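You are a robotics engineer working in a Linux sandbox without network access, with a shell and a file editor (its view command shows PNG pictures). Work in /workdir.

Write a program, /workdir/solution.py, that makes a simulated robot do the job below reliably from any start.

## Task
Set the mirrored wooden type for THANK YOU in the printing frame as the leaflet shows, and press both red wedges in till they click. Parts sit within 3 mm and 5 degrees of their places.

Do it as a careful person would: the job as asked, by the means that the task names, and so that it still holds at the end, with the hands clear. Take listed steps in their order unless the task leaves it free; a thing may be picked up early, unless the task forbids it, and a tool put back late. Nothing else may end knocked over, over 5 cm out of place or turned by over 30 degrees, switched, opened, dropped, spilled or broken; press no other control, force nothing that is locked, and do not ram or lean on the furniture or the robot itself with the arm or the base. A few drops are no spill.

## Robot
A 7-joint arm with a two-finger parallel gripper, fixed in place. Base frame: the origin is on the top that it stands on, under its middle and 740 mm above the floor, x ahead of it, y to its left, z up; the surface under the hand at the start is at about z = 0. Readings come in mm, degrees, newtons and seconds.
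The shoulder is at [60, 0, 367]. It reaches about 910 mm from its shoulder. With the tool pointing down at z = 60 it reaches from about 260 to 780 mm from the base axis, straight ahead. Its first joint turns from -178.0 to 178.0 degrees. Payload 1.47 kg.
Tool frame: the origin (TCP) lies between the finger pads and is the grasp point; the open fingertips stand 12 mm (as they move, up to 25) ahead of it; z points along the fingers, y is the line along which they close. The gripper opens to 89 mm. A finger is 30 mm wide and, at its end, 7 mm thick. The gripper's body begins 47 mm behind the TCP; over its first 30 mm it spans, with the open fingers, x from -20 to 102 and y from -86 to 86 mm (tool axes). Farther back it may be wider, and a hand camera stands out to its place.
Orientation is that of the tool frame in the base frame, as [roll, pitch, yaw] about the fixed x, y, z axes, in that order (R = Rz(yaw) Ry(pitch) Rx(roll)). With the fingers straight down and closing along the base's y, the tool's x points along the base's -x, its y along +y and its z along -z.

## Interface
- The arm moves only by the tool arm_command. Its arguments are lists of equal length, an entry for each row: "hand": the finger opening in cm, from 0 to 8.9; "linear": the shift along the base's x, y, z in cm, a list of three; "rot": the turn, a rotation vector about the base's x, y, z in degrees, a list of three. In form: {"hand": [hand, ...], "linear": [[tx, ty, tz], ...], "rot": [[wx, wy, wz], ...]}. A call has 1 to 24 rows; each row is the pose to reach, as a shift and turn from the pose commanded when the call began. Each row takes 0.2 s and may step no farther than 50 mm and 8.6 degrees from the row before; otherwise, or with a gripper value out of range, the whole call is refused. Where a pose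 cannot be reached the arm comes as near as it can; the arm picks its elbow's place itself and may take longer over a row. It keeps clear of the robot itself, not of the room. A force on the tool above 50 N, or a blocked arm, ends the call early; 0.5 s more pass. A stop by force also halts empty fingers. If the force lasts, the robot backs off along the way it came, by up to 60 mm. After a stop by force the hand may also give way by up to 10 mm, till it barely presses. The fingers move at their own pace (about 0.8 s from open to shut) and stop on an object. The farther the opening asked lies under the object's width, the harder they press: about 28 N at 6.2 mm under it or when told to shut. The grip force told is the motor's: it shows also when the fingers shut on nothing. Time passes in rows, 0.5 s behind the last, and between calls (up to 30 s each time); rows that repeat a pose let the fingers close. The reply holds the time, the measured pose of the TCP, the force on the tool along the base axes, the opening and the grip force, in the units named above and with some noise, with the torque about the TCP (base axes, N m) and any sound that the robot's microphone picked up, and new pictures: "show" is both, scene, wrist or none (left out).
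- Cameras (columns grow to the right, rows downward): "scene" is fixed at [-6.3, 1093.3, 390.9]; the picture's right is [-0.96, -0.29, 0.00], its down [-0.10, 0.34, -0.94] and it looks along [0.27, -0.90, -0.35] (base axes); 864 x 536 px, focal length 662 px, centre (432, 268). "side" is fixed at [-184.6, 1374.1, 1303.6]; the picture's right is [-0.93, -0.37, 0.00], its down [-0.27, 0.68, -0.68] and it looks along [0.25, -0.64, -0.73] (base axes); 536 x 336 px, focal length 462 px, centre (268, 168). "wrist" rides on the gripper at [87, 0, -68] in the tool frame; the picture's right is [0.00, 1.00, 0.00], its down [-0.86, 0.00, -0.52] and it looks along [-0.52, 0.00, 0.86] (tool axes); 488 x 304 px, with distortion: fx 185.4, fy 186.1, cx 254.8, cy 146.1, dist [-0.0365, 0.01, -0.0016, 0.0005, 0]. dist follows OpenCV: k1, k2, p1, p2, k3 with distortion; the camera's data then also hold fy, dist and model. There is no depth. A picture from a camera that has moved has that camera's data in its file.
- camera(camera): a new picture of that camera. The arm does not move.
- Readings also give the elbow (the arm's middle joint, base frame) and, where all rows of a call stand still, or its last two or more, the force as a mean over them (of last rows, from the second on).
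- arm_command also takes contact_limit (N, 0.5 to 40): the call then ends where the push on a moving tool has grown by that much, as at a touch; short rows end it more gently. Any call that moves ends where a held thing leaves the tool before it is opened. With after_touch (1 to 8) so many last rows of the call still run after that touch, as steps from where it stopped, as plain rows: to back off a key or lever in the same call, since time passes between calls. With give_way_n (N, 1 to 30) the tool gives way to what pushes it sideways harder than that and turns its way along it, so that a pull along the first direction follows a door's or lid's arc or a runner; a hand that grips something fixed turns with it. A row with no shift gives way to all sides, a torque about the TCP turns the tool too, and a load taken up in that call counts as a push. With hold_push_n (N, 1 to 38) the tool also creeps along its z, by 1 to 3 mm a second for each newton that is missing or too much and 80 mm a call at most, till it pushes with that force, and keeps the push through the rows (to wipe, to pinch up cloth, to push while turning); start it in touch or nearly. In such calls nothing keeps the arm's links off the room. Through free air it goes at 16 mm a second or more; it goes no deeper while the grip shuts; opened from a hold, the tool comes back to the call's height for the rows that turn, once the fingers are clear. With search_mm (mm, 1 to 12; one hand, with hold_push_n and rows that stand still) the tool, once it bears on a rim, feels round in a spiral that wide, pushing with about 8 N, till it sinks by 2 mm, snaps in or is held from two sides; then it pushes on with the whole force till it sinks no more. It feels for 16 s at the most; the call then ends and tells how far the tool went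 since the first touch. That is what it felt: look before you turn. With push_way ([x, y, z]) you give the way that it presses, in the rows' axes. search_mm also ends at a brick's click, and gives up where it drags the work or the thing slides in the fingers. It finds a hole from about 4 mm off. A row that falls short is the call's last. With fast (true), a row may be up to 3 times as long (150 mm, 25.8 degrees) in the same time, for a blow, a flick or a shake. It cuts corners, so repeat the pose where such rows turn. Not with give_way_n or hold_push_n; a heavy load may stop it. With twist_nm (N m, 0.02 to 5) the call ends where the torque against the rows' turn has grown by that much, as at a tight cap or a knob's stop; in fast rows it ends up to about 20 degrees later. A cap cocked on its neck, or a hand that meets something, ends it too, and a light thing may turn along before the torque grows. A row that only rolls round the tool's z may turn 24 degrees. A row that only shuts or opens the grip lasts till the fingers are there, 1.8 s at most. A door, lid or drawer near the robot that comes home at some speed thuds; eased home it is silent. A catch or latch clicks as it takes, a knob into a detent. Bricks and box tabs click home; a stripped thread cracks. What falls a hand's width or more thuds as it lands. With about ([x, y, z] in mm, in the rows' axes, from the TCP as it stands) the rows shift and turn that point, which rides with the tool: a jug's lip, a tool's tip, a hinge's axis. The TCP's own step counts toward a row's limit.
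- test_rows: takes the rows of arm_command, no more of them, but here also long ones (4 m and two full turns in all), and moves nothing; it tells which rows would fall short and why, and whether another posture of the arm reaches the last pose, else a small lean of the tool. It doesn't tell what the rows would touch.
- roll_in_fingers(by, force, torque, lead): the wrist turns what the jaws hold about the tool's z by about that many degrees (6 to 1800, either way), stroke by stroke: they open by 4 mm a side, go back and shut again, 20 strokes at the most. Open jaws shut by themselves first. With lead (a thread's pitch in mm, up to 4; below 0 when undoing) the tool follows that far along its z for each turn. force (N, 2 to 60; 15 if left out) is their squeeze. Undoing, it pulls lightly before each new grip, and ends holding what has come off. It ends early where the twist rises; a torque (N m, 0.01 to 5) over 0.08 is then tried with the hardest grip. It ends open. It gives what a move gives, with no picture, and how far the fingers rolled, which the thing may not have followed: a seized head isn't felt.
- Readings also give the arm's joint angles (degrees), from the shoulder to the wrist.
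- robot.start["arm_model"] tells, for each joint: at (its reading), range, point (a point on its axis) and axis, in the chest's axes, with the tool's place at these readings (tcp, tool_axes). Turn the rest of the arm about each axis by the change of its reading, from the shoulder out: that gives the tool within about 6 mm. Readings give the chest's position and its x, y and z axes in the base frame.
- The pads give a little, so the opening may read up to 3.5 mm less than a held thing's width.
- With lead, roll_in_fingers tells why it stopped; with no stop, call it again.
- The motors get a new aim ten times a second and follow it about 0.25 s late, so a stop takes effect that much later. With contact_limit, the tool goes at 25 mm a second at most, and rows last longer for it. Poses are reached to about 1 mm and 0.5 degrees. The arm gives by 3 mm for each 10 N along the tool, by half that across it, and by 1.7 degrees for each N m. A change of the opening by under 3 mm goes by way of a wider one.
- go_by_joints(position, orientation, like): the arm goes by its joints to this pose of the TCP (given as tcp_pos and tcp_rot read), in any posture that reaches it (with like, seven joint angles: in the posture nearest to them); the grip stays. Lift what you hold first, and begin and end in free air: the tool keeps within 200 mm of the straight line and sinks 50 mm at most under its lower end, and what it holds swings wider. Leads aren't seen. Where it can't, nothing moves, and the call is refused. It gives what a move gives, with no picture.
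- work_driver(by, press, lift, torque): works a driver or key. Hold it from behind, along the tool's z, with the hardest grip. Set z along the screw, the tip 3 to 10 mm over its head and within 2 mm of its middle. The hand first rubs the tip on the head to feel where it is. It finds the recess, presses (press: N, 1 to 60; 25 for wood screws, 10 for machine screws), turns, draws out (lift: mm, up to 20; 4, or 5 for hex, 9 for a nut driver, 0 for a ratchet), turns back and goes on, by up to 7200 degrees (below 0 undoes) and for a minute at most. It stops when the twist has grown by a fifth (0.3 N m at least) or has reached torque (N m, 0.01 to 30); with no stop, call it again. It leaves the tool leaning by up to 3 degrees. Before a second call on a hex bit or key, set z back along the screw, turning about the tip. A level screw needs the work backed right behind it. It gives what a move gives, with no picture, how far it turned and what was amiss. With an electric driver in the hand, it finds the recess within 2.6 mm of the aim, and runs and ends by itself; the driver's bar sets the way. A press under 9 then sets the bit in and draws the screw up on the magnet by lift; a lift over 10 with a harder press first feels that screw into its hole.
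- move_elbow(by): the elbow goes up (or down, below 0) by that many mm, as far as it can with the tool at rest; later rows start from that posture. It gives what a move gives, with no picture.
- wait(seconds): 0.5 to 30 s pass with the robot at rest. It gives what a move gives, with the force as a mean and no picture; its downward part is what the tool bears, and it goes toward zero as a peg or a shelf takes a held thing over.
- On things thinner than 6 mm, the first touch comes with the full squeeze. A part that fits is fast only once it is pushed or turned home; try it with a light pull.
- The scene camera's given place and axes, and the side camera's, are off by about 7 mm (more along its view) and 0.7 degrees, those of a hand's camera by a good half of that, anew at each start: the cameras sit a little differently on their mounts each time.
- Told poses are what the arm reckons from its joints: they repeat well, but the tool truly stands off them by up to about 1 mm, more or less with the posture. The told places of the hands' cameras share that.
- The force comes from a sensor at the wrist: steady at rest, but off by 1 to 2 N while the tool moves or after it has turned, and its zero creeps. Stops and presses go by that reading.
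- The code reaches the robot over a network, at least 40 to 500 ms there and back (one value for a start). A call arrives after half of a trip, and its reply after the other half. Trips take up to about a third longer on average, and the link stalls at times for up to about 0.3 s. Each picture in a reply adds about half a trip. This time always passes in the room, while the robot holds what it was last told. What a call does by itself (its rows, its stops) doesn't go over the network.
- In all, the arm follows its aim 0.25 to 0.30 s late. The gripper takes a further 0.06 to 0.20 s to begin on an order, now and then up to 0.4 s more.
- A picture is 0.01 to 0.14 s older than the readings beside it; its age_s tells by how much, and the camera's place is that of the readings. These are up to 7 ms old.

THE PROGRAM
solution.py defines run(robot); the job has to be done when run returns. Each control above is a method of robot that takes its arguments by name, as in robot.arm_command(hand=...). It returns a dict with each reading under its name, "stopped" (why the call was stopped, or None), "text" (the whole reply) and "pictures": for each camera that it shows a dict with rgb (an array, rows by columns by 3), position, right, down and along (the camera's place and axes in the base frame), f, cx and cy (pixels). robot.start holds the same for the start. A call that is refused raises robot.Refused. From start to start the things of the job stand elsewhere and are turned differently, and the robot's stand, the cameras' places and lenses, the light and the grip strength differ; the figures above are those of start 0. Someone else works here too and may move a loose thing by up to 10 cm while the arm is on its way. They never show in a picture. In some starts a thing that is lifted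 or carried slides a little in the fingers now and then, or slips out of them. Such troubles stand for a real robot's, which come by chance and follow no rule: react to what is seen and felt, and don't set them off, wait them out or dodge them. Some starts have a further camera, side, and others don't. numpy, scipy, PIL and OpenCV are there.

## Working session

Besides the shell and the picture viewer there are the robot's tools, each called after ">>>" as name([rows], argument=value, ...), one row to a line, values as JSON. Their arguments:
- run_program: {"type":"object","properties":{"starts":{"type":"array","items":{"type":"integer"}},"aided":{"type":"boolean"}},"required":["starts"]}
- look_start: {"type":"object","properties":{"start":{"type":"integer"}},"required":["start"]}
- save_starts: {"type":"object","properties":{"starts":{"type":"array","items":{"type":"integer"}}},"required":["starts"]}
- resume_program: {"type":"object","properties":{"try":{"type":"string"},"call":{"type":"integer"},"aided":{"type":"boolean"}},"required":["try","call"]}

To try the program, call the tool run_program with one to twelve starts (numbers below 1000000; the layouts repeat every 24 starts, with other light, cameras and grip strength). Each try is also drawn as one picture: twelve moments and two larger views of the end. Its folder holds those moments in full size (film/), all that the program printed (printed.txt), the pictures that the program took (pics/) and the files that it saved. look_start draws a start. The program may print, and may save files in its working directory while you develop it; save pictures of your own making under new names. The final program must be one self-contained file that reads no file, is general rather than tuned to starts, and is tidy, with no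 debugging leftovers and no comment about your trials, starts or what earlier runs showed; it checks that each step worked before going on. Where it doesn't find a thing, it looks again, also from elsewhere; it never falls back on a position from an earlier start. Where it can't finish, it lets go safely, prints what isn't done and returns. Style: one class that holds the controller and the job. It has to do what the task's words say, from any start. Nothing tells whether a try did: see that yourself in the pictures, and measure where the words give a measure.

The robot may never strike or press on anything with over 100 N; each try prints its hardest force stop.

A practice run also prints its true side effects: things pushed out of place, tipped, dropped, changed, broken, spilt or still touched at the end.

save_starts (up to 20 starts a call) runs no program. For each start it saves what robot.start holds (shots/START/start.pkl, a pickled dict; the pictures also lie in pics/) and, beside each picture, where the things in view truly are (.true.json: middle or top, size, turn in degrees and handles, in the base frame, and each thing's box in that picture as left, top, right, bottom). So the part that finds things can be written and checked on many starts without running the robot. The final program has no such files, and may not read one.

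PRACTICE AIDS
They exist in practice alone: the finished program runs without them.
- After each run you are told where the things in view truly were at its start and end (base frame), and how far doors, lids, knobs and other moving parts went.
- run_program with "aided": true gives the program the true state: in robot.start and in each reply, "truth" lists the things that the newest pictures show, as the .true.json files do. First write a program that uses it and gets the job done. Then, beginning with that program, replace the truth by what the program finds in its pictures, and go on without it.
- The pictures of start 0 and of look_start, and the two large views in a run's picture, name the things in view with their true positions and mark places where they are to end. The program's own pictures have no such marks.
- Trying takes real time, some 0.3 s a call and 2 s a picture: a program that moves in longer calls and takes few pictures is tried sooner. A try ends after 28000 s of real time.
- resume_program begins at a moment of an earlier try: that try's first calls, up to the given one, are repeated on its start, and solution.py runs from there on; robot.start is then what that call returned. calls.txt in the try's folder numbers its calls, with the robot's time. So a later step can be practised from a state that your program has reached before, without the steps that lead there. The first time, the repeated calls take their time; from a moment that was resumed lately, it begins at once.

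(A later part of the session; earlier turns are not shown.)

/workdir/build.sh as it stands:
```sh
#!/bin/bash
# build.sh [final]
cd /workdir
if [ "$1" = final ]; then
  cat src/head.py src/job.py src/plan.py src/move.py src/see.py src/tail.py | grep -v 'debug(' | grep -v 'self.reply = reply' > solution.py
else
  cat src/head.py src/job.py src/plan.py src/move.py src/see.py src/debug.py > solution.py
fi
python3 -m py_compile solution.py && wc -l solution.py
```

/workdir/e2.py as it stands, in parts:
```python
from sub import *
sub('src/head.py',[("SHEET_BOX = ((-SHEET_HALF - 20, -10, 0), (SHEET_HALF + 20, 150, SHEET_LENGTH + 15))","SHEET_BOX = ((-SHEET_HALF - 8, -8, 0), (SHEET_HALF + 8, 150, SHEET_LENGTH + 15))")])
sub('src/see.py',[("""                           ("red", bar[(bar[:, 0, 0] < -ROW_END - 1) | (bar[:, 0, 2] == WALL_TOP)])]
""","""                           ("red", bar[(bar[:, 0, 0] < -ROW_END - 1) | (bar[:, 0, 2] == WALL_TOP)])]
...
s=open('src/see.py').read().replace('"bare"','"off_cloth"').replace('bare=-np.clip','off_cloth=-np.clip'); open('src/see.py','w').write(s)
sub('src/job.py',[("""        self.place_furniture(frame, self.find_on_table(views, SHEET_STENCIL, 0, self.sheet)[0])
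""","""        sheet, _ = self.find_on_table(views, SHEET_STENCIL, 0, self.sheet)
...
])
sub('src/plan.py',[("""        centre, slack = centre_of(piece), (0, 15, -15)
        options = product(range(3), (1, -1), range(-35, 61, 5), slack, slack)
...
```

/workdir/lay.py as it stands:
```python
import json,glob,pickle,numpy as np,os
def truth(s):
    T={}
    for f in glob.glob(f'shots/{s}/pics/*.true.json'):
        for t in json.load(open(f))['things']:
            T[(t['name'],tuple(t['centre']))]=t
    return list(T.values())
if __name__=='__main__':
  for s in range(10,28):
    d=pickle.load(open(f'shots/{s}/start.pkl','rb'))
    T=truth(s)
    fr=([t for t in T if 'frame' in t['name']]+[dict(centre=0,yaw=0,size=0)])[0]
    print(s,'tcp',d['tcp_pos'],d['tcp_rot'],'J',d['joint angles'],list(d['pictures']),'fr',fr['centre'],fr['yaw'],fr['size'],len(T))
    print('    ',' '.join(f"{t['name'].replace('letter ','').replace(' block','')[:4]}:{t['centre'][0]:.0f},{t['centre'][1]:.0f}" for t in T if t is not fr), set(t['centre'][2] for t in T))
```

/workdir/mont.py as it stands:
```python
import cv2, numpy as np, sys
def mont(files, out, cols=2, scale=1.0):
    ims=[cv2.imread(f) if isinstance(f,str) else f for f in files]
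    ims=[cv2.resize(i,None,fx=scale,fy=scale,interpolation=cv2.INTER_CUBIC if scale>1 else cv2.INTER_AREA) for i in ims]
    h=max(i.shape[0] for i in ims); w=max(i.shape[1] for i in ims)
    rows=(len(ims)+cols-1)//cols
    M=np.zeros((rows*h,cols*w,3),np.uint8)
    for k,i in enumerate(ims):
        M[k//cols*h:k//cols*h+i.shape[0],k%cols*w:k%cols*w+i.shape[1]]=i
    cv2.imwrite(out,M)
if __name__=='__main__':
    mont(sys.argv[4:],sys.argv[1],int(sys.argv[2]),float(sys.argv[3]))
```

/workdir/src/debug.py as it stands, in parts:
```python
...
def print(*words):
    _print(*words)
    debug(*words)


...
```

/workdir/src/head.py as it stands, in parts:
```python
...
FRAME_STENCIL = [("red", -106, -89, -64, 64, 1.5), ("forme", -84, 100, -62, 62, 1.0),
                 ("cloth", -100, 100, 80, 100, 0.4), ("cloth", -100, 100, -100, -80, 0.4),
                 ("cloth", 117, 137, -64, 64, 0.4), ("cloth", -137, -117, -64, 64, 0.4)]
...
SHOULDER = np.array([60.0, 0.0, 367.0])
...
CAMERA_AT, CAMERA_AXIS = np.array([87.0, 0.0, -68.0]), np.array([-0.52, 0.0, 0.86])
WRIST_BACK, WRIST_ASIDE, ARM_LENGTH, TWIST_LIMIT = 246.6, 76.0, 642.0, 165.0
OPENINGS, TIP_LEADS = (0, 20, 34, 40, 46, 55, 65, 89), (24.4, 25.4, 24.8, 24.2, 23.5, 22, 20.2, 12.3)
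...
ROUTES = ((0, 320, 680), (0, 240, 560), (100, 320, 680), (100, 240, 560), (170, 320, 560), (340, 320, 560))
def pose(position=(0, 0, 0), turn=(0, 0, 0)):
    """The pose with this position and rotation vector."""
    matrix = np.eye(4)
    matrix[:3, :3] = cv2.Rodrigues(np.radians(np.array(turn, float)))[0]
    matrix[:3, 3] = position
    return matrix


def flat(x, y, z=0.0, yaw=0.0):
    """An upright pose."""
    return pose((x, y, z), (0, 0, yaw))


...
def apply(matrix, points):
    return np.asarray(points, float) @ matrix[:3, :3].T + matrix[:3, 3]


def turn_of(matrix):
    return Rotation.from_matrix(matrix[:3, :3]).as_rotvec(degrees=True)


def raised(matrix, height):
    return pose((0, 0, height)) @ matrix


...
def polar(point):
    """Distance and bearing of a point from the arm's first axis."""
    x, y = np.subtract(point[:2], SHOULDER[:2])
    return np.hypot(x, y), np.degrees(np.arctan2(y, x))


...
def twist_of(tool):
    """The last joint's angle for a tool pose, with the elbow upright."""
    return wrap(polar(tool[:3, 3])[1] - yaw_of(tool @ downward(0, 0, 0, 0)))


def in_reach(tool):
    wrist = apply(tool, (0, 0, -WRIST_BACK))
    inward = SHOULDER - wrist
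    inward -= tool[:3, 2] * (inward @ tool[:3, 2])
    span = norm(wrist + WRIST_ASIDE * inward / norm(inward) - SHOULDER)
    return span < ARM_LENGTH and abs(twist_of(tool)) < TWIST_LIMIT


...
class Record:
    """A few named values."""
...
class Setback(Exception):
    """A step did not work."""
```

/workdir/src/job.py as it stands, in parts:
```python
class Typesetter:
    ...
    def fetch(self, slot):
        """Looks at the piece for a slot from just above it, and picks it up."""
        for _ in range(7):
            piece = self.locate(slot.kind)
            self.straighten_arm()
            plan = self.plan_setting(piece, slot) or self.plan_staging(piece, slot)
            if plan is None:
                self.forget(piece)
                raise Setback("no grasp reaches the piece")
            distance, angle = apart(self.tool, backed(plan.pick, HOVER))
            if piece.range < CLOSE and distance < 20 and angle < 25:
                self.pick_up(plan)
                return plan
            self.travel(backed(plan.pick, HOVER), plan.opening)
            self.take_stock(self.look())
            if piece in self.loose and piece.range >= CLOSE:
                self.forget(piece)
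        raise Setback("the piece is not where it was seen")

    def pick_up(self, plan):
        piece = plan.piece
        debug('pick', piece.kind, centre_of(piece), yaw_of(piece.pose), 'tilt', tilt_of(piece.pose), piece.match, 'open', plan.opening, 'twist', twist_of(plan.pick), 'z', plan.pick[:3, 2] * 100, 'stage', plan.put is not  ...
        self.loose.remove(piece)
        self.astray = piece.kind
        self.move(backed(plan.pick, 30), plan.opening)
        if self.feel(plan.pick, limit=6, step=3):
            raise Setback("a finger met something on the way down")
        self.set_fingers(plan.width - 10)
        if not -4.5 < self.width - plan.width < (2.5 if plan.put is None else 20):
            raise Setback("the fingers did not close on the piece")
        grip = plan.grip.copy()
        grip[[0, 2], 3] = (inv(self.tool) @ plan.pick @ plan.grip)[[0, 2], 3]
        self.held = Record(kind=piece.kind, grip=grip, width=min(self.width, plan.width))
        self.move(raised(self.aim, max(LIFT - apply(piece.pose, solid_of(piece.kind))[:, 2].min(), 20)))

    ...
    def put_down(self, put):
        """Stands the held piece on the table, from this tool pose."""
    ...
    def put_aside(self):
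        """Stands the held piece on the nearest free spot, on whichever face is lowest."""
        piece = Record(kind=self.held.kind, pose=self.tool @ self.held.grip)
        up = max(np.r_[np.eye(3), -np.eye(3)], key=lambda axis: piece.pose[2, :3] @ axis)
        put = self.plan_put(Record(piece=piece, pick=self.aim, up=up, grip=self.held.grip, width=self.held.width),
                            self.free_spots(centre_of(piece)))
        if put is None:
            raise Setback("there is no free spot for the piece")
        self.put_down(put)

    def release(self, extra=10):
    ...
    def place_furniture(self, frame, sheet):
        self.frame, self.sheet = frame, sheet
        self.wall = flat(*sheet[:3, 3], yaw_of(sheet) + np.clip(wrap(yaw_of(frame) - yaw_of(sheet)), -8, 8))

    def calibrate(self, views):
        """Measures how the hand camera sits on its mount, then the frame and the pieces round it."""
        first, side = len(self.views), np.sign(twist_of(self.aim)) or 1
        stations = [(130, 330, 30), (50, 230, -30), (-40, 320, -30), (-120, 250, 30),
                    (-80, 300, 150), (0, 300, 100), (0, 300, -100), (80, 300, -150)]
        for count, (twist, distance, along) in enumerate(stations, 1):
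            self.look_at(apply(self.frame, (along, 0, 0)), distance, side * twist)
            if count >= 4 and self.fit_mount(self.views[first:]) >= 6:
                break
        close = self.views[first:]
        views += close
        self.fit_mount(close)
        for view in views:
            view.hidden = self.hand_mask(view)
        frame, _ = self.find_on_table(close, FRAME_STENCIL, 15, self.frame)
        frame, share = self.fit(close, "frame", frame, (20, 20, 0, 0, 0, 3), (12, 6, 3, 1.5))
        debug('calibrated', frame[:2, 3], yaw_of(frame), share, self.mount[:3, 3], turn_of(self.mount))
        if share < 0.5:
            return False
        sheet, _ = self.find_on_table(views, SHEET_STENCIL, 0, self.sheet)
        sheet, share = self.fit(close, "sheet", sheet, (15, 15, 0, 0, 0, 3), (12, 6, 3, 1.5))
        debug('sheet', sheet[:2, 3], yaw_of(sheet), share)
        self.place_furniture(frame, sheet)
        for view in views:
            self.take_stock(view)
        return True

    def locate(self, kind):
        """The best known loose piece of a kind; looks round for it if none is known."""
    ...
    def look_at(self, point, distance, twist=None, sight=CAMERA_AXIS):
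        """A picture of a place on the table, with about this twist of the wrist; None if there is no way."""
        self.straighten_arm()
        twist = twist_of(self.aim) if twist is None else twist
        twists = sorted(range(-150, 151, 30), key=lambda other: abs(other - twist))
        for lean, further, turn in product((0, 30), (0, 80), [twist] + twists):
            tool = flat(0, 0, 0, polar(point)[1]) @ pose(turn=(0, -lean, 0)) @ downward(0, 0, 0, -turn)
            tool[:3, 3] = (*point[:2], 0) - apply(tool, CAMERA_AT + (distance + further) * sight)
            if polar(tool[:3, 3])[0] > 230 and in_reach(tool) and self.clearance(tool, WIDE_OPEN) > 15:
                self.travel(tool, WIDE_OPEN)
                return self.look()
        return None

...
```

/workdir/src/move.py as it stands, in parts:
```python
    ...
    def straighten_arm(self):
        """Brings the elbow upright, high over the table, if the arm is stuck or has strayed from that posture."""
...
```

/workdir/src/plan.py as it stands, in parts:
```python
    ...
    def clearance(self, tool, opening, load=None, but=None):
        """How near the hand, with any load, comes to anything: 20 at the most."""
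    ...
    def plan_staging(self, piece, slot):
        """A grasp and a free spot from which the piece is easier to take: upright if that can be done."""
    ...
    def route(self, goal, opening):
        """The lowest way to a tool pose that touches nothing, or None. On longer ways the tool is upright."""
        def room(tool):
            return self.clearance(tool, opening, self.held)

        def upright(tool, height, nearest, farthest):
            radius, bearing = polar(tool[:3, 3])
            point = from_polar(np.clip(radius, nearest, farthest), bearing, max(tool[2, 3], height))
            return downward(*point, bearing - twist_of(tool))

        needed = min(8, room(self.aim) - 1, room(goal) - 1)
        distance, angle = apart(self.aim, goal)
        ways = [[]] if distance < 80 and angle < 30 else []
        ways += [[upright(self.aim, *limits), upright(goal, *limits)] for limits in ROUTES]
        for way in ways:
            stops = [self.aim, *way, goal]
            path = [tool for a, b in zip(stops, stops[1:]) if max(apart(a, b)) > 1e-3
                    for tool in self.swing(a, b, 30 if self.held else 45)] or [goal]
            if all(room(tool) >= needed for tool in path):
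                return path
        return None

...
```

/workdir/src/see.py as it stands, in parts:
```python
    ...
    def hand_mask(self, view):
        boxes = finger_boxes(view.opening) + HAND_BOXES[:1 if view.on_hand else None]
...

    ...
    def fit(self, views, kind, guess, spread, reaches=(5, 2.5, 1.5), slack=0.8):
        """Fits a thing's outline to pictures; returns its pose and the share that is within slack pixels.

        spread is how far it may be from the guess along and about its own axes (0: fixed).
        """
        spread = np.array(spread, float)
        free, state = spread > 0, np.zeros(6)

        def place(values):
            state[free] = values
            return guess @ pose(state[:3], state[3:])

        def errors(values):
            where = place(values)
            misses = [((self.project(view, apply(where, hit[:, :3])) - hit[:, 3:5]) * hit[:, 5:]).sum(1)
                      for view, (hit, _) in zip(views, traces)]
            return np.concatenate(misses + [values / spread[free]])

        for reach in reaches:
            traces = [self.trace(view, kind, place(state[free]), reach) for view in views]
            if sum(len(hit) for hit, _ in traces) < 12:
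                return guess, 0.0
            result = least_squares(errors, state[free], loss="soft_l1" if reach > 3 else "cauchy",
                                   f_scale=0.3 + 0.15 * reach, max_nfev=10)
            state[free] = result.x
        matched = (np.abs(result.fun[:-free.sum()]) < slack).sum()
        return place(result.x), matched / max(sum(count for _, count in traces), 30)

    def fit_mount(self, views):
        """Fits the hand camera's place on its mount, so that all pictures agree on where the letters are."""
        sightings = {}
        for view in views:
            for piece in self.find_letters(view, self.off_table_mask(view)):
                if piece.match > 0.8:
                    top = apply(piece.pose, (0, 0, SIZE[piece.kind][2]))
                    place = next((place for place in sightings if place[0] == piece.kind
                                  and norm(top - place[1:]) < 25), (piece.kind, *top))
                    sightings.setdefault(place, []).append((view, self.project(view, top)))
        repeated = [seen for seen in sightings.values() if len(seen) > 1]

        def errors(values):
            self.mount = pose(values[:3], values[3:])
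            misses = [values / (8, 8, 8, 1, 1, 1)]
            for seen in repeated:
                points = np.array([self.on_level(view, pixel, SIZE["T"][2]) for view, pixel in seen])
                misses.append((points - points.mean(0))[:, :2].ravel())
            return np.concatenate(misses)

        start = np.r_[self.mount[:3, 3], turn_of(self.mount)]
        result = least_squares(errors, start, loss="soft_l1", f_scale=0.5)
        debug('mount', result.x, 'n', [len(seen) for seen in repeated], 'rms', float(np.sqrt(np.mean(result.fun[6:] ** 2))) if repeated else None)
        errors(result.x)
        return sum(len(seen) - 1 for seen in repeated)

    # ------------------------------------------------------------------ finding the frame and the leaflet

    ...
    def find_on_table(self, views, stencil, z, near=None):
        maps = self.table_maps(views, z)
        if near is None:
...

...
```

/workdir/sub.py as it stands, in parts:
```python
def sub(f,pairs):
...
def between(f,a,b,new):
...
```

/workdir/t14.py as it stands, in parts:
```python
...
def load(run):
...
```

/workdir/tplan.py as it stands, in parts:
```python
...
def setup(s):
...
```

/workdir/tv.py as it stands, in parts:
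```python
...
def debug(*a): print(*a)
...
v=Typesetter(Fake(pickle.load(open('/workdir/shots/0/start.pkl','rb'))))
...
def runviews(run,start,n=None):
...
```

```bash
cd /workdir && cp -r src src_016 && python3 - <<'EOF'
from sub import *
between('src/see.py','    def fit_mount(self, views):','    # ------------------------------------------------------------------ finding the frame and the leaflet','')
sub('src/see.py',[('''        spread is how far it may be from the guess along and about its own axes (0: fixed).
        """
        spread = np.array(spread, float)
        free, state = spread > 0, np.zeros(6)

        def place(values):
            state[free] = values
            return guess @ pose(state[:3], state[3:])
''','''        spread is how far it may be from the guess along and about its own axes (0: fixed).
        With six more values, the hand camera's place on its mount is fitted too.
        """
        spread = np.array(spread, float)
        free, state = spread > 0, np.zeros(len(spread))

        def place(values):
            state[free] = values
            if len(state) > 6:
                self.mount = pose(state[6:9], state[9:])
            return guess @ pose(state[:3], state[3:6])
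''')])
between('src/job.py','        first, side = len(self.views)','        debug(\'calibrated\'','''        side = np.sign(twist_of(self.aim)) or 1
        close = [self.look_at(apply(self.frame, (along, 0, 0)), distance, side * twist) for twist, distance, along in
                 ((130, 330, 30), (50, 230, -30), (0, 200, 30), (-40, 320, -30), (-120, 250, 30))]
        close, self.mount = [view for view in close if view is not None], np.eye(4)
        if len(close) < 3:
            return False
        views += close
        frame, _ = self.find_on_table(close, FRAME_STENCIL, 15, self.frame)
        frame, _ = self.fit(close, "frame", frame, (20, 20, 0, 0, 0, 3), (12, 6))
        frame, share = self.fit(close, "frame", frame, (20, 20, 0, 0, 0, 3, *MOUNT_PLAY), (8, 5, 3, 1.5, 1.5))
        for view in views:
            view.hidden = self.hand_mask(view)
''')
sub('src/head.py',[('WRIST_BACK, WRIST','MOUNT_PLAY = (5, 5, 10, 0.8, 0.8, 0.8)  # of the hand camera, along and about its axes\nWRIST_BACK, WRIST')])
EOF
cat > t16.py <<'EOF'
from tv import *
import re
for run in sorted(glob.glob('runs/01[2456]_*')):
    r,s=map(int,re.match(r'runs/(\d+)_start(\d+)',run).groups())
    f=run+'/log.txt' if os.path.exists(run+'/log.txt') else run+'/printed.txt'
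    L=open(f).read().split('\n')
    n=3+sum(1 for l in L if re.search(r'\] mount',l))-1+sum(1 for l in L if re.search(r'\] survey',l))-1
    try: allw=runviews(r,s,n+8)
    except Exception as e: print(run,'x'); continue
    ws=allw[:4]; m0=v.mount.copy(); f0=v.frame
    inhand=[w for w in allw[n:] if w.opening<42][:2]
    v.mount=np.eye(4)
    for w in ws: w.hidden=v.hand_mask(w)
    t=time.process_time()
    frame,_=v.find_on_table(ws,FRAME_STENCIL,15,f0)
    frame,_=v.fit(ws,'frame',frame,(20,20,0,0,0,3),(12,6))
    frame,share=v.fit(ws,'frame',frame,(20,20,0,0,0,3,*MOUNT_PLAY),(8,5,3,1.5,1.5))
    z=np.mean([v.fit([w_],'frame',frame,(2,2,2,0,0,1))[0][2,3] for w_ in inhand])
    print(r,s,f'{share:.2f} z {z:.1f}',v.mount[:3,3],turn_of(v.mount),'old',m0[:3,3],turn_of(m0),frame[:2,3],f'{time.process_time()-t:.1f}s',flush=True)
EOF
python3 t16.py
```

```text
12 1 0.99 z 0.1 [2.8  2.95 2.14] [-0.44 -0.25  0.12] old [2.28 3.79 2.42] [-0.25 -0.12 -0.28] [419.14 245.15] 0.8s
12 14 0.96 z 0.0 [-0.95 -4.86 -5.5 ] [-0.04 -0.06 -0.17] old [ 0.03 -5.09 -3.81] [-0.01 -0.22 -0.08] [229.93 378.37] 0.9s
12 18 0.97 z -0.1 [  2.6    4.57 -14.46] [0.07 0.13 0.34] old [  2.     4.24 -12.93] [0.05 0.2  0.25] [245.52 279.8 ] 0.9s
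12 2 0.98 z 0.7 [-1.95 -1.48  2.16] [-0.2   0.45  0.26] old [-1.99 -1.51  3.15] [-0.15  0.48  0.15] [144.93 379.65] 0.9s
12 20 0.99 z -0.4 [ 2.19 -6.39  9.24] [-0.51  0.3   0.19] old [ 2.84 -4.8   9.73] [-0.07  0.22 -0.06] [519.45 245.63] 1.0s
12 7 0.99 z -0.7 [ 2.79  3.21 -3.26] [-0.56 -0.    0.37] old [ 1.96  4.96 -1.14] [-0.11  0.11  0.06] [245.68 279.21] 1.0s
14 1 0.99 z -0.1 [2.96 2.95 2.17] [-0.45 -0.28  0.14] old [2.15 4.   2.25] [-0.2  -0.11 -0.29] [419.13 245.17] 0.9s
14 14 0.98 z -0.0 [-1.   -5.15 -5.65] [-0.09 -0.04 -0.18] old [ 0.04 -5.01 -3.81] [ 0.01 -0.22 -0.09] [229.92 378.39] 0.9s
14 15 0.99 z 0.7 [ 2.15 -1.01  4.32] [0.05 0.27 0.34] old [ 2.11 -1.85  6.36] [-0.07  0.28  0.12] [371.87 237.23] 0.9s
14 16 0.95 z -0.6 [ 0.82 -0.31  0.68] [-0.23  0.19  0.12] old [ 2.99 -1.46  1.34] [-0.29 -0.2   0.08] [144.88 479.21] 1.0s
14 20 0.97 z -0.3 [ 2.12 -6.47  9.24] [-0.53  0.31  0.21] old [ 3.48 -5.03  9.7 ] [-0.12  0.11  0.06] [519.43 245.68] 1.0s
14 4 0.99 z 0.8 [ 3.28 -0.55 -0.64] [0.05 0.37 0.29] old [ 3.3  -1.68 -0.14] [-0.06  0.36  0.27] [441.23 237.24] 1.0s
15 10 0.97 z 0.2 [ 2.68  1.74 -3.69] [ 0.05 -0.37  0.53] old [ 1.37  1.49 -1.93] [ 0.13 -0.17  0.33] [245.79 430.46] 0.9s
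15 15 0.99 z 1.2 [ 2.32 -1.01  4.37] [0.05 0.24 0.43] old [ 2.01 -1.7   6.72] [-0.04  0.3   0.16] [371.86 237.22] 1.0s
15 16 0.95 z -0.5 [ 0.9  -0.11  0.7 ] [-0.2   0.17  0.19] old [ 2.97 -1.42  1.54] [-0.29 -0.21  0.09] [144.86 479.15] 1.0s
15 20 0.99 z -0.7 [ 2.15 -6.37  9.26] [-0.51  0.31  0.15] old [ 3.08 -5.13  9.7 ] [-0.13  0.17  0.02] [519.47 245.64] 1.0s
15 21 0.99 z 0.0 [ 0.3  -2.5   2.14] [ 0.03  0.09 -0.01] old [ 0.02 -3.04  3.08] [-0.02  0.12  0.02] [ 279.42 -243.96] 0.9s
15 22 0.97 z 0.0 [ 2.66 -3.4   2.05] [-0.54  0.35  0.05] old [ 2.87 -3.36  2.61] [-0.42  0.31 -0.01] [519.88 145.4 ] 0.9s
15 3 0.98 z 0.6 [ 0.72  2.54 -3.2 ] [ 0.15  0.12 -0.07] old [ 0.85  2.35 -2.06] [ 0.22  0.12 -0.34] [ 94.47 430.52] 0.9s
15 9 0.98 z 0.1 [-2.18 -0.93 -4.61] [-0.64 -0.01  0.59] old [-0.9  -0.93 -2.96] [-0.55 -0.2   0.31] [ 95.48 528.63] 1.0s
16 10 0.97 z -0.0 [ 2.41  1.72 -3.57] [ 0.04 -0.33  0.49] old [ 1.16  1.45 -1.92] [ 0.14 -0.13  0.35] [245.79 430.41] 1.1s
16 24 0.99 z 0.5 [4.9  1.34 5.55] [ 0.24 -0.06  0.29] old [4.15 1.87 8.1 ] [0.39 0.04 0.16] [195.27 329.89] 0.9s
16 29 0.96 z 0.9 [1.67 2.64 8.44] [-0.27  0.34  0.08] old [0.83 3.72 6.05] [0.09 0.45 0.02] [370.63  25.96] 1.0s
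16 30 0.98 z 0.5 [ 4.17 -0.13  6.72] [-0.13  0.47  0.01] old [ 2.68 -0.41  8.36] [-0.2   0.73 -0.28] [244.59 330.19] 0.9s
16 31 0.99 z 0.4 [1.16 2.96 6.53] [ 0.05  0.09 -0.04] old [0.62 2.94 7.42] [ 0.1   0.16 -0.03] [244.92 279.65] 0.9s
16 32 0.99 z 0.8 [-0.53 -1.11  9.66] [0.23 0.23 0.08] old [ 0.22 -2.04 10.49] [ 0.13  0.06 -0.09] [ 94.7  429.32] 1.0s
16 35 0.93 z 0.7 [ 2.3  -0.4   1.46] [ 0.01 -0.3   0.2 ] old [0.21 0.52 3.06] [ 0.29  0.03 -0.22] [441.94  95.9 ] 1.0s
16 36 0.89 z 0.7 [-0.69  0.8   1.86] [ 0.21 -0.29 -0.3 ] old [-0.65  0.17  3.03] [ 0.2  -0.31  0.08] [ 429.88 -244.79] 1.0s
16 37 1.00 z 0.9 [ 2.33  1.3  -8.12] [-0.09 -0.11  0.34] old [ 2.9   2.7  -6.42] [ 0.31 -0.23  0.48] [371.87 166.  ] 1.1s
16 41 0.99 z 0.1 [-2.27 -0.86  3.99] [-0.02  0.3   0.51] old [-1.43 -0.37  4.88] [0.16 0.13 0.42] [370.23 165.94] 1.0s
16 43 0.97 z -0.4 [ 1.64 -4.21 10.11] [-0.2   0.16  0.48] old [ 0.53 -4.24 10.64] [-0.16  0.32  0.19] [244.63 279.51] 1.0s
16 47 0.94 z -0.3 [-4.   -1.81 -4.88] [-0.23  0.23  0.17] old [-3.14 -1.59 -3.39] [-0.1   0.07  0.22] [371.22  24.43] 1.0s
```

```bash
cd /workdir && cat > t17.py <<'EOF'
from tv import *
d=pickle.load(open('shots/0/start.pkl','rb')); M=d['arm_model']
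print(M)
EOF
python3 t17.py; grep -n -i "test" runs/016_start4[37]/log.txt | cut -c1-300 | head
```

```text
{'at': [76.65, -15.43, 6.29, 146.16, 1.8, 49.07, -98.51], 'range': [[-175.0, 175.0], [-116.0, 118.0], [-175.0, 175.0], [-3.0, 181.0], [-175.0, 175.0], [-95.0, 178.0], [-175.0, 175.0]], 'point': [[60.0, 0.0, 0.0], [60.0, 0.0, 0.0], [42.0, -75.9, 282.5], [48.0, -25.6, 296.4], [92.1, 281.2, 131.2], [92.1, 281.2, 131.2], [103.8, 356.5, 34.4]], 'axis': [[0.0, 0.0, 1.0], [-0.973, 0.2309, 0.0], [-0.0615, -0.2589, 0.9639], [-0.9915, 0.1267, -0.0292], [0.1149, 0.7483, -0.6533], [-0.9891, 0.1471, -0.0054], [0.0057, 0.0016, -1.0]], 'slides': [False, False, False, False, False, False, False], 'tcp': [104.7, 356.7, -115.4], 'tool_axes': [[-1.0, -0.0009, -0.0057], [-0.0009, 1.0, 0.0016], [0.0057, 0.0016, -1.0]]}
runs/016_start43/log.txt:53:[153]   test [214.4  58.3  36.2] 24.06 would fall short: row 18 (row 18: the arm would meet the robot's body; short by 23.0 mm and 0.0 degrees; another posture of the arm reaches the last pose)
runs/016_start43/log.txt:54:[153]   test [216.5  58.2  36.1] 23.76 would fall short: row 18 (row 18: the arm would meet the robot's body; short by 6.0 mm and 0.0 degrees; another posture of the arm reaches the last pose)
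runs/016_start43/log.txt:55:[153]   test [212.2  58.4  36.1] 24.37 would fall short: row 18 (row 18: the arm would meet the robot's body; short by 34.0 mm and 1.0 degrees; another posture of the arm reaches the last pose)
runs/016_start43/log.txt:57:[160]   test [214.6  58.4  36.2] 24.35 would fall short: row 17 (row 17: joint 4 at its end (1 is at the shoulder); short by 5.0 mm and 0.0 degrees; another posture of the arm reaches the last pose)
runs/016_start43/log.txt:62:[177]   test [214.6  58.4  36.2] 24.35 would fall short: row 14 (row 14: joint 4 at its end (1 is at the shoulder); short by 5.0 mm and 0.0 degrees; another posture of the arm reaches the last pose)
runs/016_start43/log.txt:66:[191]   test [214.6  57.8  36.2] 24.35 would fall short: row 14 (row 14: joint 4 at its end (1 is at the shoulder); short by 5.0 mm and 0.0 degrees; another posture of the arm reaches the last pose)
runs/016_start43/log.txt:70:[204]   test [214.7  58.3  36.2] -65.64 would fall short: row 14 (row 14: joint 4 at its end (1 is at the shoulder); short by 10.0 mm and 0.0 degrees; another posture of the arm reaches the last pose)
runs/016_start43/log.txt:71:[204]   test [214.7  58.3  36.2] 114.36 would fall short: row 11 (row 11: joint 4 at its end (1 is at the shoulder); short by 5.0 mm and 0.0 degrees; another posture of the arm reaches the last pose)
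runs/016_start43/log.txt:72:[204]   test [214.7  57.8  36.2] 24.20 would fall short: row 14 (row 14: joint 4 at its end (1 is at the shoulder); short by 6.0 mm and 0.0 degrees; another posture of the arm reaches the last pose)
runs/016_start43/log.txt:76:[218]   test [214.8  58.4  36.2] -65.60 would fall short: row 13 (row 13: joint 4 at its end (1 is at the shoulder); short by 5.0 mm and 0.0 degrees; another posture of the arm reaches the last pose)
```

```bash
cd /workdir && python3 - <<'EOF'
from sub import *
sub('src/head.py',[('''    span = norm(wrist + WRIST_ASIDE * inward / norm(inward) - SHOULDER)
    return span < ARM_LENGTH and abs(twist_of(tool)) < TWIST_LIMIT
''','''    wrist += WRIST_ASIDE * inward / norm(inward)
    return norm(wrist - SHOULDER) < ARM_LENGTH and polar(wrist)[0] > ARM_FOLDED and abs(twist_of(tool)) < TWIST_LIMIT
'''),
('WRIST_BACK, WRIST_ASIDE, ARM_LENGTH, TWIST_LIMIT = 246.6, 76.0, 642.0, 165.0','WRIST_BACK, WRIST_ASIDE, ARM_LENGTH, ARM_FOLDED, TWIST_LIMIT = 246.6, 76.0, 642.0, 145.0, 165.0')])
sub('src/job.py',[('if polar(tool[:3, 3])[0] > 230 and in_reach(tool) and','if in_reach(tool) and'),
('''        for _ in range(7):
            piece = self.locate(slot.kind)
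            self.straighten_arm()
''','''        for attempt in range(7):
            piece = self.locate(slot.kind)
            if attempt == 0:
                self.straighten_arm()
'''),
("self.held = Record(kind=piece.kind, grip=grip, width=min(self.width, plan.width))","self.held = Record(kind=piece.kind, grip=grip, width=min(self.width, plan.width), origin=plan.pick)"),
('''        """Stands the held piece on the nearest free spot, on whichever face is lowest."""''','''        """Stands the held piece on the nearest free spot, on whichever face is lowest, or else where it was."""'''),
('''        if put is None:
            raise Setback("there is no free spot for the piece")
        self.put_down(put)
''','''        self.put_down(self.held.origin if put is None else put)
''')])
sub('src/plan.py',[('''        ways += [[upright(self.aim, *limits), upright(goal, *limits)] for limits in ROUTES]
''','''        for back, limits in product((0, 120), ROUTES):
            start, end = self.aim @ pose((0, 0, -back)), goal @ pose((0, 0, -back))
            ways.append([start, upright(start, *limits), upright(end, *limits), end])
''')])
EOF
cat > t18.py <<'EOF'
from tplan import *
setup(7)
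slot=v.slots[4]
for s in v.slots[:4]: s.filled=True
v.loose=[p for p in v.loose if p.kind not in 'THAN']
p=[p for p in v.loose if p.kind=='K'][0]
v.place_furniture(v.frame,flat(483.2,341,0,-88.14))
plan=v.plan_staging(p,slot); print(plan.pick,plan.put)
v.loose.remove(p)
v.held=Record(kind='K',grip=plan.grip,width=plan.width); v.aim=raised(plan.pick,45)
t=time.process_time(); path=v.route(raised(plan.put,45),plan.width); print(time.process_time()-t)
for q in path: print(q[:3,3],q[:3,2],v.clearance(q,plan.width,v.held))
EOF
python3 t18.py; python3 tplan.py $(seq 0 23)
```

```text
[[  0.82   0.03   0.57 505.03]
 [  0.03  -1.     0.02 616.37]
 [  0.57   0.    -0.82  34.46]
 [  0.     0.     0.     1.  ]] [[  0.45   0.83   0.32 394.07]
 [  0.68  -0.55   0.48 505.63]
 [  0.57   0.    -0.82  34.46]
 [  0.     0.     0.     1.  ]]
0.06612001200000073
[491.07 616.45  99.12] [ 0.57  0.02 -0.82] 20.0
[477.2  616.24 118.77] [ 0.57  0.02 -0.82] 20.0
[463.43 615.76 138.43] [ 0.57  0.02 -0.82] 20.0
[449.78 615.   158.09] [ 0.57  0.02 -0.82] 20.0
[436.25 613.97 177.75] [ 0.57  0.02 -0.82] 20.0
[432.06 607.14 177.75] [ 0.47  0.02 -0.88] 20.0
[427.87 600.3  177.75] [ 0.36  0.01 -0.93] 20.0
[423.68 593.46 177.75] [ 0.24  0.01 -0.97] 20.0
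[419.49 586.63 177.75] [ 0.12  0.   -0.99] 20.0
[415.3  579.79 177.75] [ 0.  0. -1.] 20.0
[408.38 563.09 177.75] [ 0.  0. -1.] 20.0
[401.32 546.46 177.75] [ 0.  0. -1.] 20.0
[394.12 529.91 177.75] [ 0.  0. -1.] 20.0
[386.79 513.42 177.75] [ 0.  0. -1.] 20.0
[379.33 497.   177.75] [ 0.  0. -1.] 20.0
[371.73 480.66 177.75] [ 0.  0. -1.] 20.0
[364.   464.39 177.75] [ 0.  0. -1.] 20.0
[356.13 448.2  177.75] [ 0.  0. -1.] 20.0
[356.13 448.2  177.75] [ 0.07  0.1  -0.99] 20.0
[356.13 448.2  177.75] [ 0.13  0.2  -0.97] 20.0
[356.13 448.2  177.75] [ 0.2   0.3  -0.93] 20.0
[356.13 448.2  177.75] [ 0.26  0.39 -0.88] 20.0
[356.13 448.2  177.75] [ 0.32  0.48 -0.82] 20.0
[363.72 459.69 158.09] [ 0.32  0.48 -0.82] 20.0
[371.31 471.17 138.43] [ 0.32  0.48 -0.82] 20.0
[378.9  482.66 118.77] [ 0.32  0.48 -0.82] 20.0
[386.49 494.14  99.12] [ 0.32  0.48 -0.82] 20.0
[394.07 505.63  79.46] [ 0.32  0.48 -0.82] 20.0
0 0.69 T H A N K Y:stage z[-0.42  0.02 -0.91] tw-18 w40.0 [169. -45.]->[343. 172.] tilt5 (0.1s) O U D w w
1 0.76 T H A N K Y:stage z[ 0.19  0.18 -0.97] tw-12 w34.0 [719. 398.]->[611. 375.] tilt0 (0.1s) O U D:stage z[ 0.01  0.09 -1.  ] tw-55 w64.0 [703. 314.]->[598. 316.] tilt0 (0.2s) w w
2 0.76 T:stage z[ 0.11  0.33 -0.94] tw13 w40.0 [136. 787.]->[ 71. 624.] tilt0 (0.1s) H A N K Y:stage z[-0.15 -0.08 -0.98] tw5 w40.0 [221. 106.]->[335. 183.] tilt0 (0.2s) O U D w w
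3 0.75 T H A N K:stage z[ 0.  0. -1.] tw-76 w32.0 [ 75. 602.]->[-18. 577.] tilt0 (0.1s) Y O:stage z[ 0.    0.26 -0.97] tw-17 w40.0 [289. 722.]->[238. 642.] tilt0 (0.1s) U D:stage z[ 0.03 -0.08 -1.  ] tw-32 w40.0 [134. 251.]->[220. 427.] tilt0 (0.2s) w w
4 0.72 T H A N K Y:stage z[ 0.  0. -1.] tw-96 w34.0 [413.  18.]->[508.  85.] tilt0 (0.2s) O:stage z[ 0.42 -0.01 -0.91] tw-157 w36.0 [795. 290.]->[681. 239.] tilt5 (0.2s) U D w w
5 0.84 T H A N K Y O U D w w
6 0.88 T H A N K Y O U D w w
7 0.67 T H:stage z[-0.33 -0.27 -0.91] tw-4 w40.0 [178.  82.]->[406. 228.] tilt5 (0.2s) A N K:stage z[ 0.57  0.02 -0.82] tw-128 w40.0 [523. 617.]->[401. 521.] tilt15 (0.4s) short35 Y:stage z[-0.08 -0.04 -1.  ] tw-13 w40.0 [265.  44.]->[370. 113.] tilt0 (0.2s) O U D w w
8 0.87 T H A N K Y O:stage z[-0.05  0.17 -0.98] tw-31 w40.0 [230. 726.]->[231. 556.] tilt0 (0.2s) U D w w
9 0.65 T:stage z[-0.    0.09 -1.  ] tw-4 w30.0 [ 92. 722.]->[225. 602.] tilt0 (0.1s) H A:stage z[ 0.12  0.32 -0.94] tw11 w34.0 [181. 770.]->[225. 602.] tilt0 (0.1s) N K:stage z[ 0.  0. -1.] tw-92 w32.0 [222. 508.]->[225. 602.] tilt0 (0.2s) Y O U:stage z[ 0.  0. -1.] tw152 w31.0 [274. 676.]->[225. 602.] tilt0 (0.2s) D w w
10 no frame
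11 0.62 T H A N K Y O:stage z[ 0.16  0.06 -0.98] tw1 w40.0 [756. 283.]->[666. 151.] tilt0 (0.2s) U D w w
12 0.75 T H A N K:stage z[ 0.41 -0.58 -0.71] tw40 w40.0 [ 847. -222.]->[ 702. -177.] tilt0 (0.2s) Y O U D w w
13 0.55 T H A N K Y:stage z[ 0.  0. -1.] tw-55 w34.0 [207. 275.]->[279. 301.] tilt0 (0.1s) O U D w w
14 0.71 T H A N:stage z[-0.3  -0.17 -0.94] tw-162 w35.0 [169. 126.]->[ 32. 329.] tilt0 (0.3s) K:stage z[ 0.07  0.05 -1.  ] tw-0 w32.0 [631. 459.]->[538. 464.] tilt0 (0.2s) Y O U:stage z[ 0.05  0.07 -1.  ] tw4 w31.0 [406. 640.]->[390. 530.] tilt0 (0.1s) D w w
15 0.62 T H A N K:stage z[ 0.  0. -1.] tw-102 w32.0 [642. 384.]->[563. 436.] tilt0 (0.2s) Y O U D:stage z[-0.08 -0.02 -1.  ] tw12 w64.0 [243.  87.]->[229. 283.] tilt0 (0.1s) wedge:stage z[-0.38 -0.18 -0.91] tw3 w39.0 [169.  58.]->[230. 284.] tilt5 (0.1s) w
16 0.72 T H:stage z[ 0.  0. -1.] tw58 w33.0 [189. 238.]->[349. 160.] tilt0 (0.2s) A N K Y O:stage z[ 0.39  0.31 -0.87] tw39 w36.0 [238. 777.]->[217. 647.] tilt0 (0.1s) U:stage z[ 0.02  0.09 -1.  ] tw-9 w40.0 [303. 678.]->[217. 647.] tilt0 (0.2s) D w wedge:stage z[ 0.  0. -1.] tw-1 w39.0 [208. 344.]->[287. 346.] tilt0 (0.1s)
17 0.73 T H:stage z[-0.16  0.21 -0.97] tw54 w33.0 [232.   8.]->[ 345. -166.] tilt0 (0.2s) A N:stage z[-0.26 -0.04 -0.97] tw24 w40.0 [199.  95.]->[272. 253.] tilt0 (0.2s) K Y O U D w w
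18 0.59 T:stage z[-0.04  0.08 -1.  ] tw-49 w30.0 [347. 665.]->[404. 521.] tilt0 (0.1s) H A N K short35 Y:stage z[-0.17 -0.04 -0.98] tw-159 w34.0 [224. 108.]->[382.  73.] tilt0 (0.1s) O U D w w
19 0.78 T H A N:stage z[-0.26  0.01 -0.97] tw23 w35.0 [216.  58.]->[382.  73.] tilt0 (0.2s) K short35 Y O:stage z[ 0.09  0.15 -0.98] tw-164 w36.0 [283. 714.]->[172. 614.] tilt0 (0.2s) U D w w
20 0.85 T H:stage z[ 0.71 -0.05 -0.71] tw30 w40.0 [807. 361.]->[707. 156.] tilt0 (0.2s) A N K Y O U D:stage z[ 0.08  0.15 -0.98] tw-43 w64.0 [754. 242.]->[707. 156.] tilt0 (0.2s) wedge:stage z[ 0.03  0.17 -0.98] tw128 w39.0 [703. 338.]->[683. 237.] tilt0 (0.2s) w
21 0.74 T H A N:stage z[-0.33 -0.09 -0.94] tw142 w35.0 [196. -64.]->[390.  17.] tilt0 (0.1s) K Y O:stage z[ 0.08  0.04 -1.  ] tw127 w36.0 [ 706. -314.]->[ 615. -369.] tilt0 (0.1s) U D w w
22 0.72 T H A N K Y O U D w wedge:stage z[ 0.11 -0.14 -0.98] tw-105 w39.0 [725. 279.]->[695. 200.] tilt0 (0.2s)
23 0.78 T H A N:stage z[-0.17  0.04 -0.98] tw-8 w35.0 [228. -64.]->[ 407. -135.] tilt0 (0.2s) K Y O U D w w
```

```bash
cd /workdir && ./build.sh
```

```text
1558 solution.py
```

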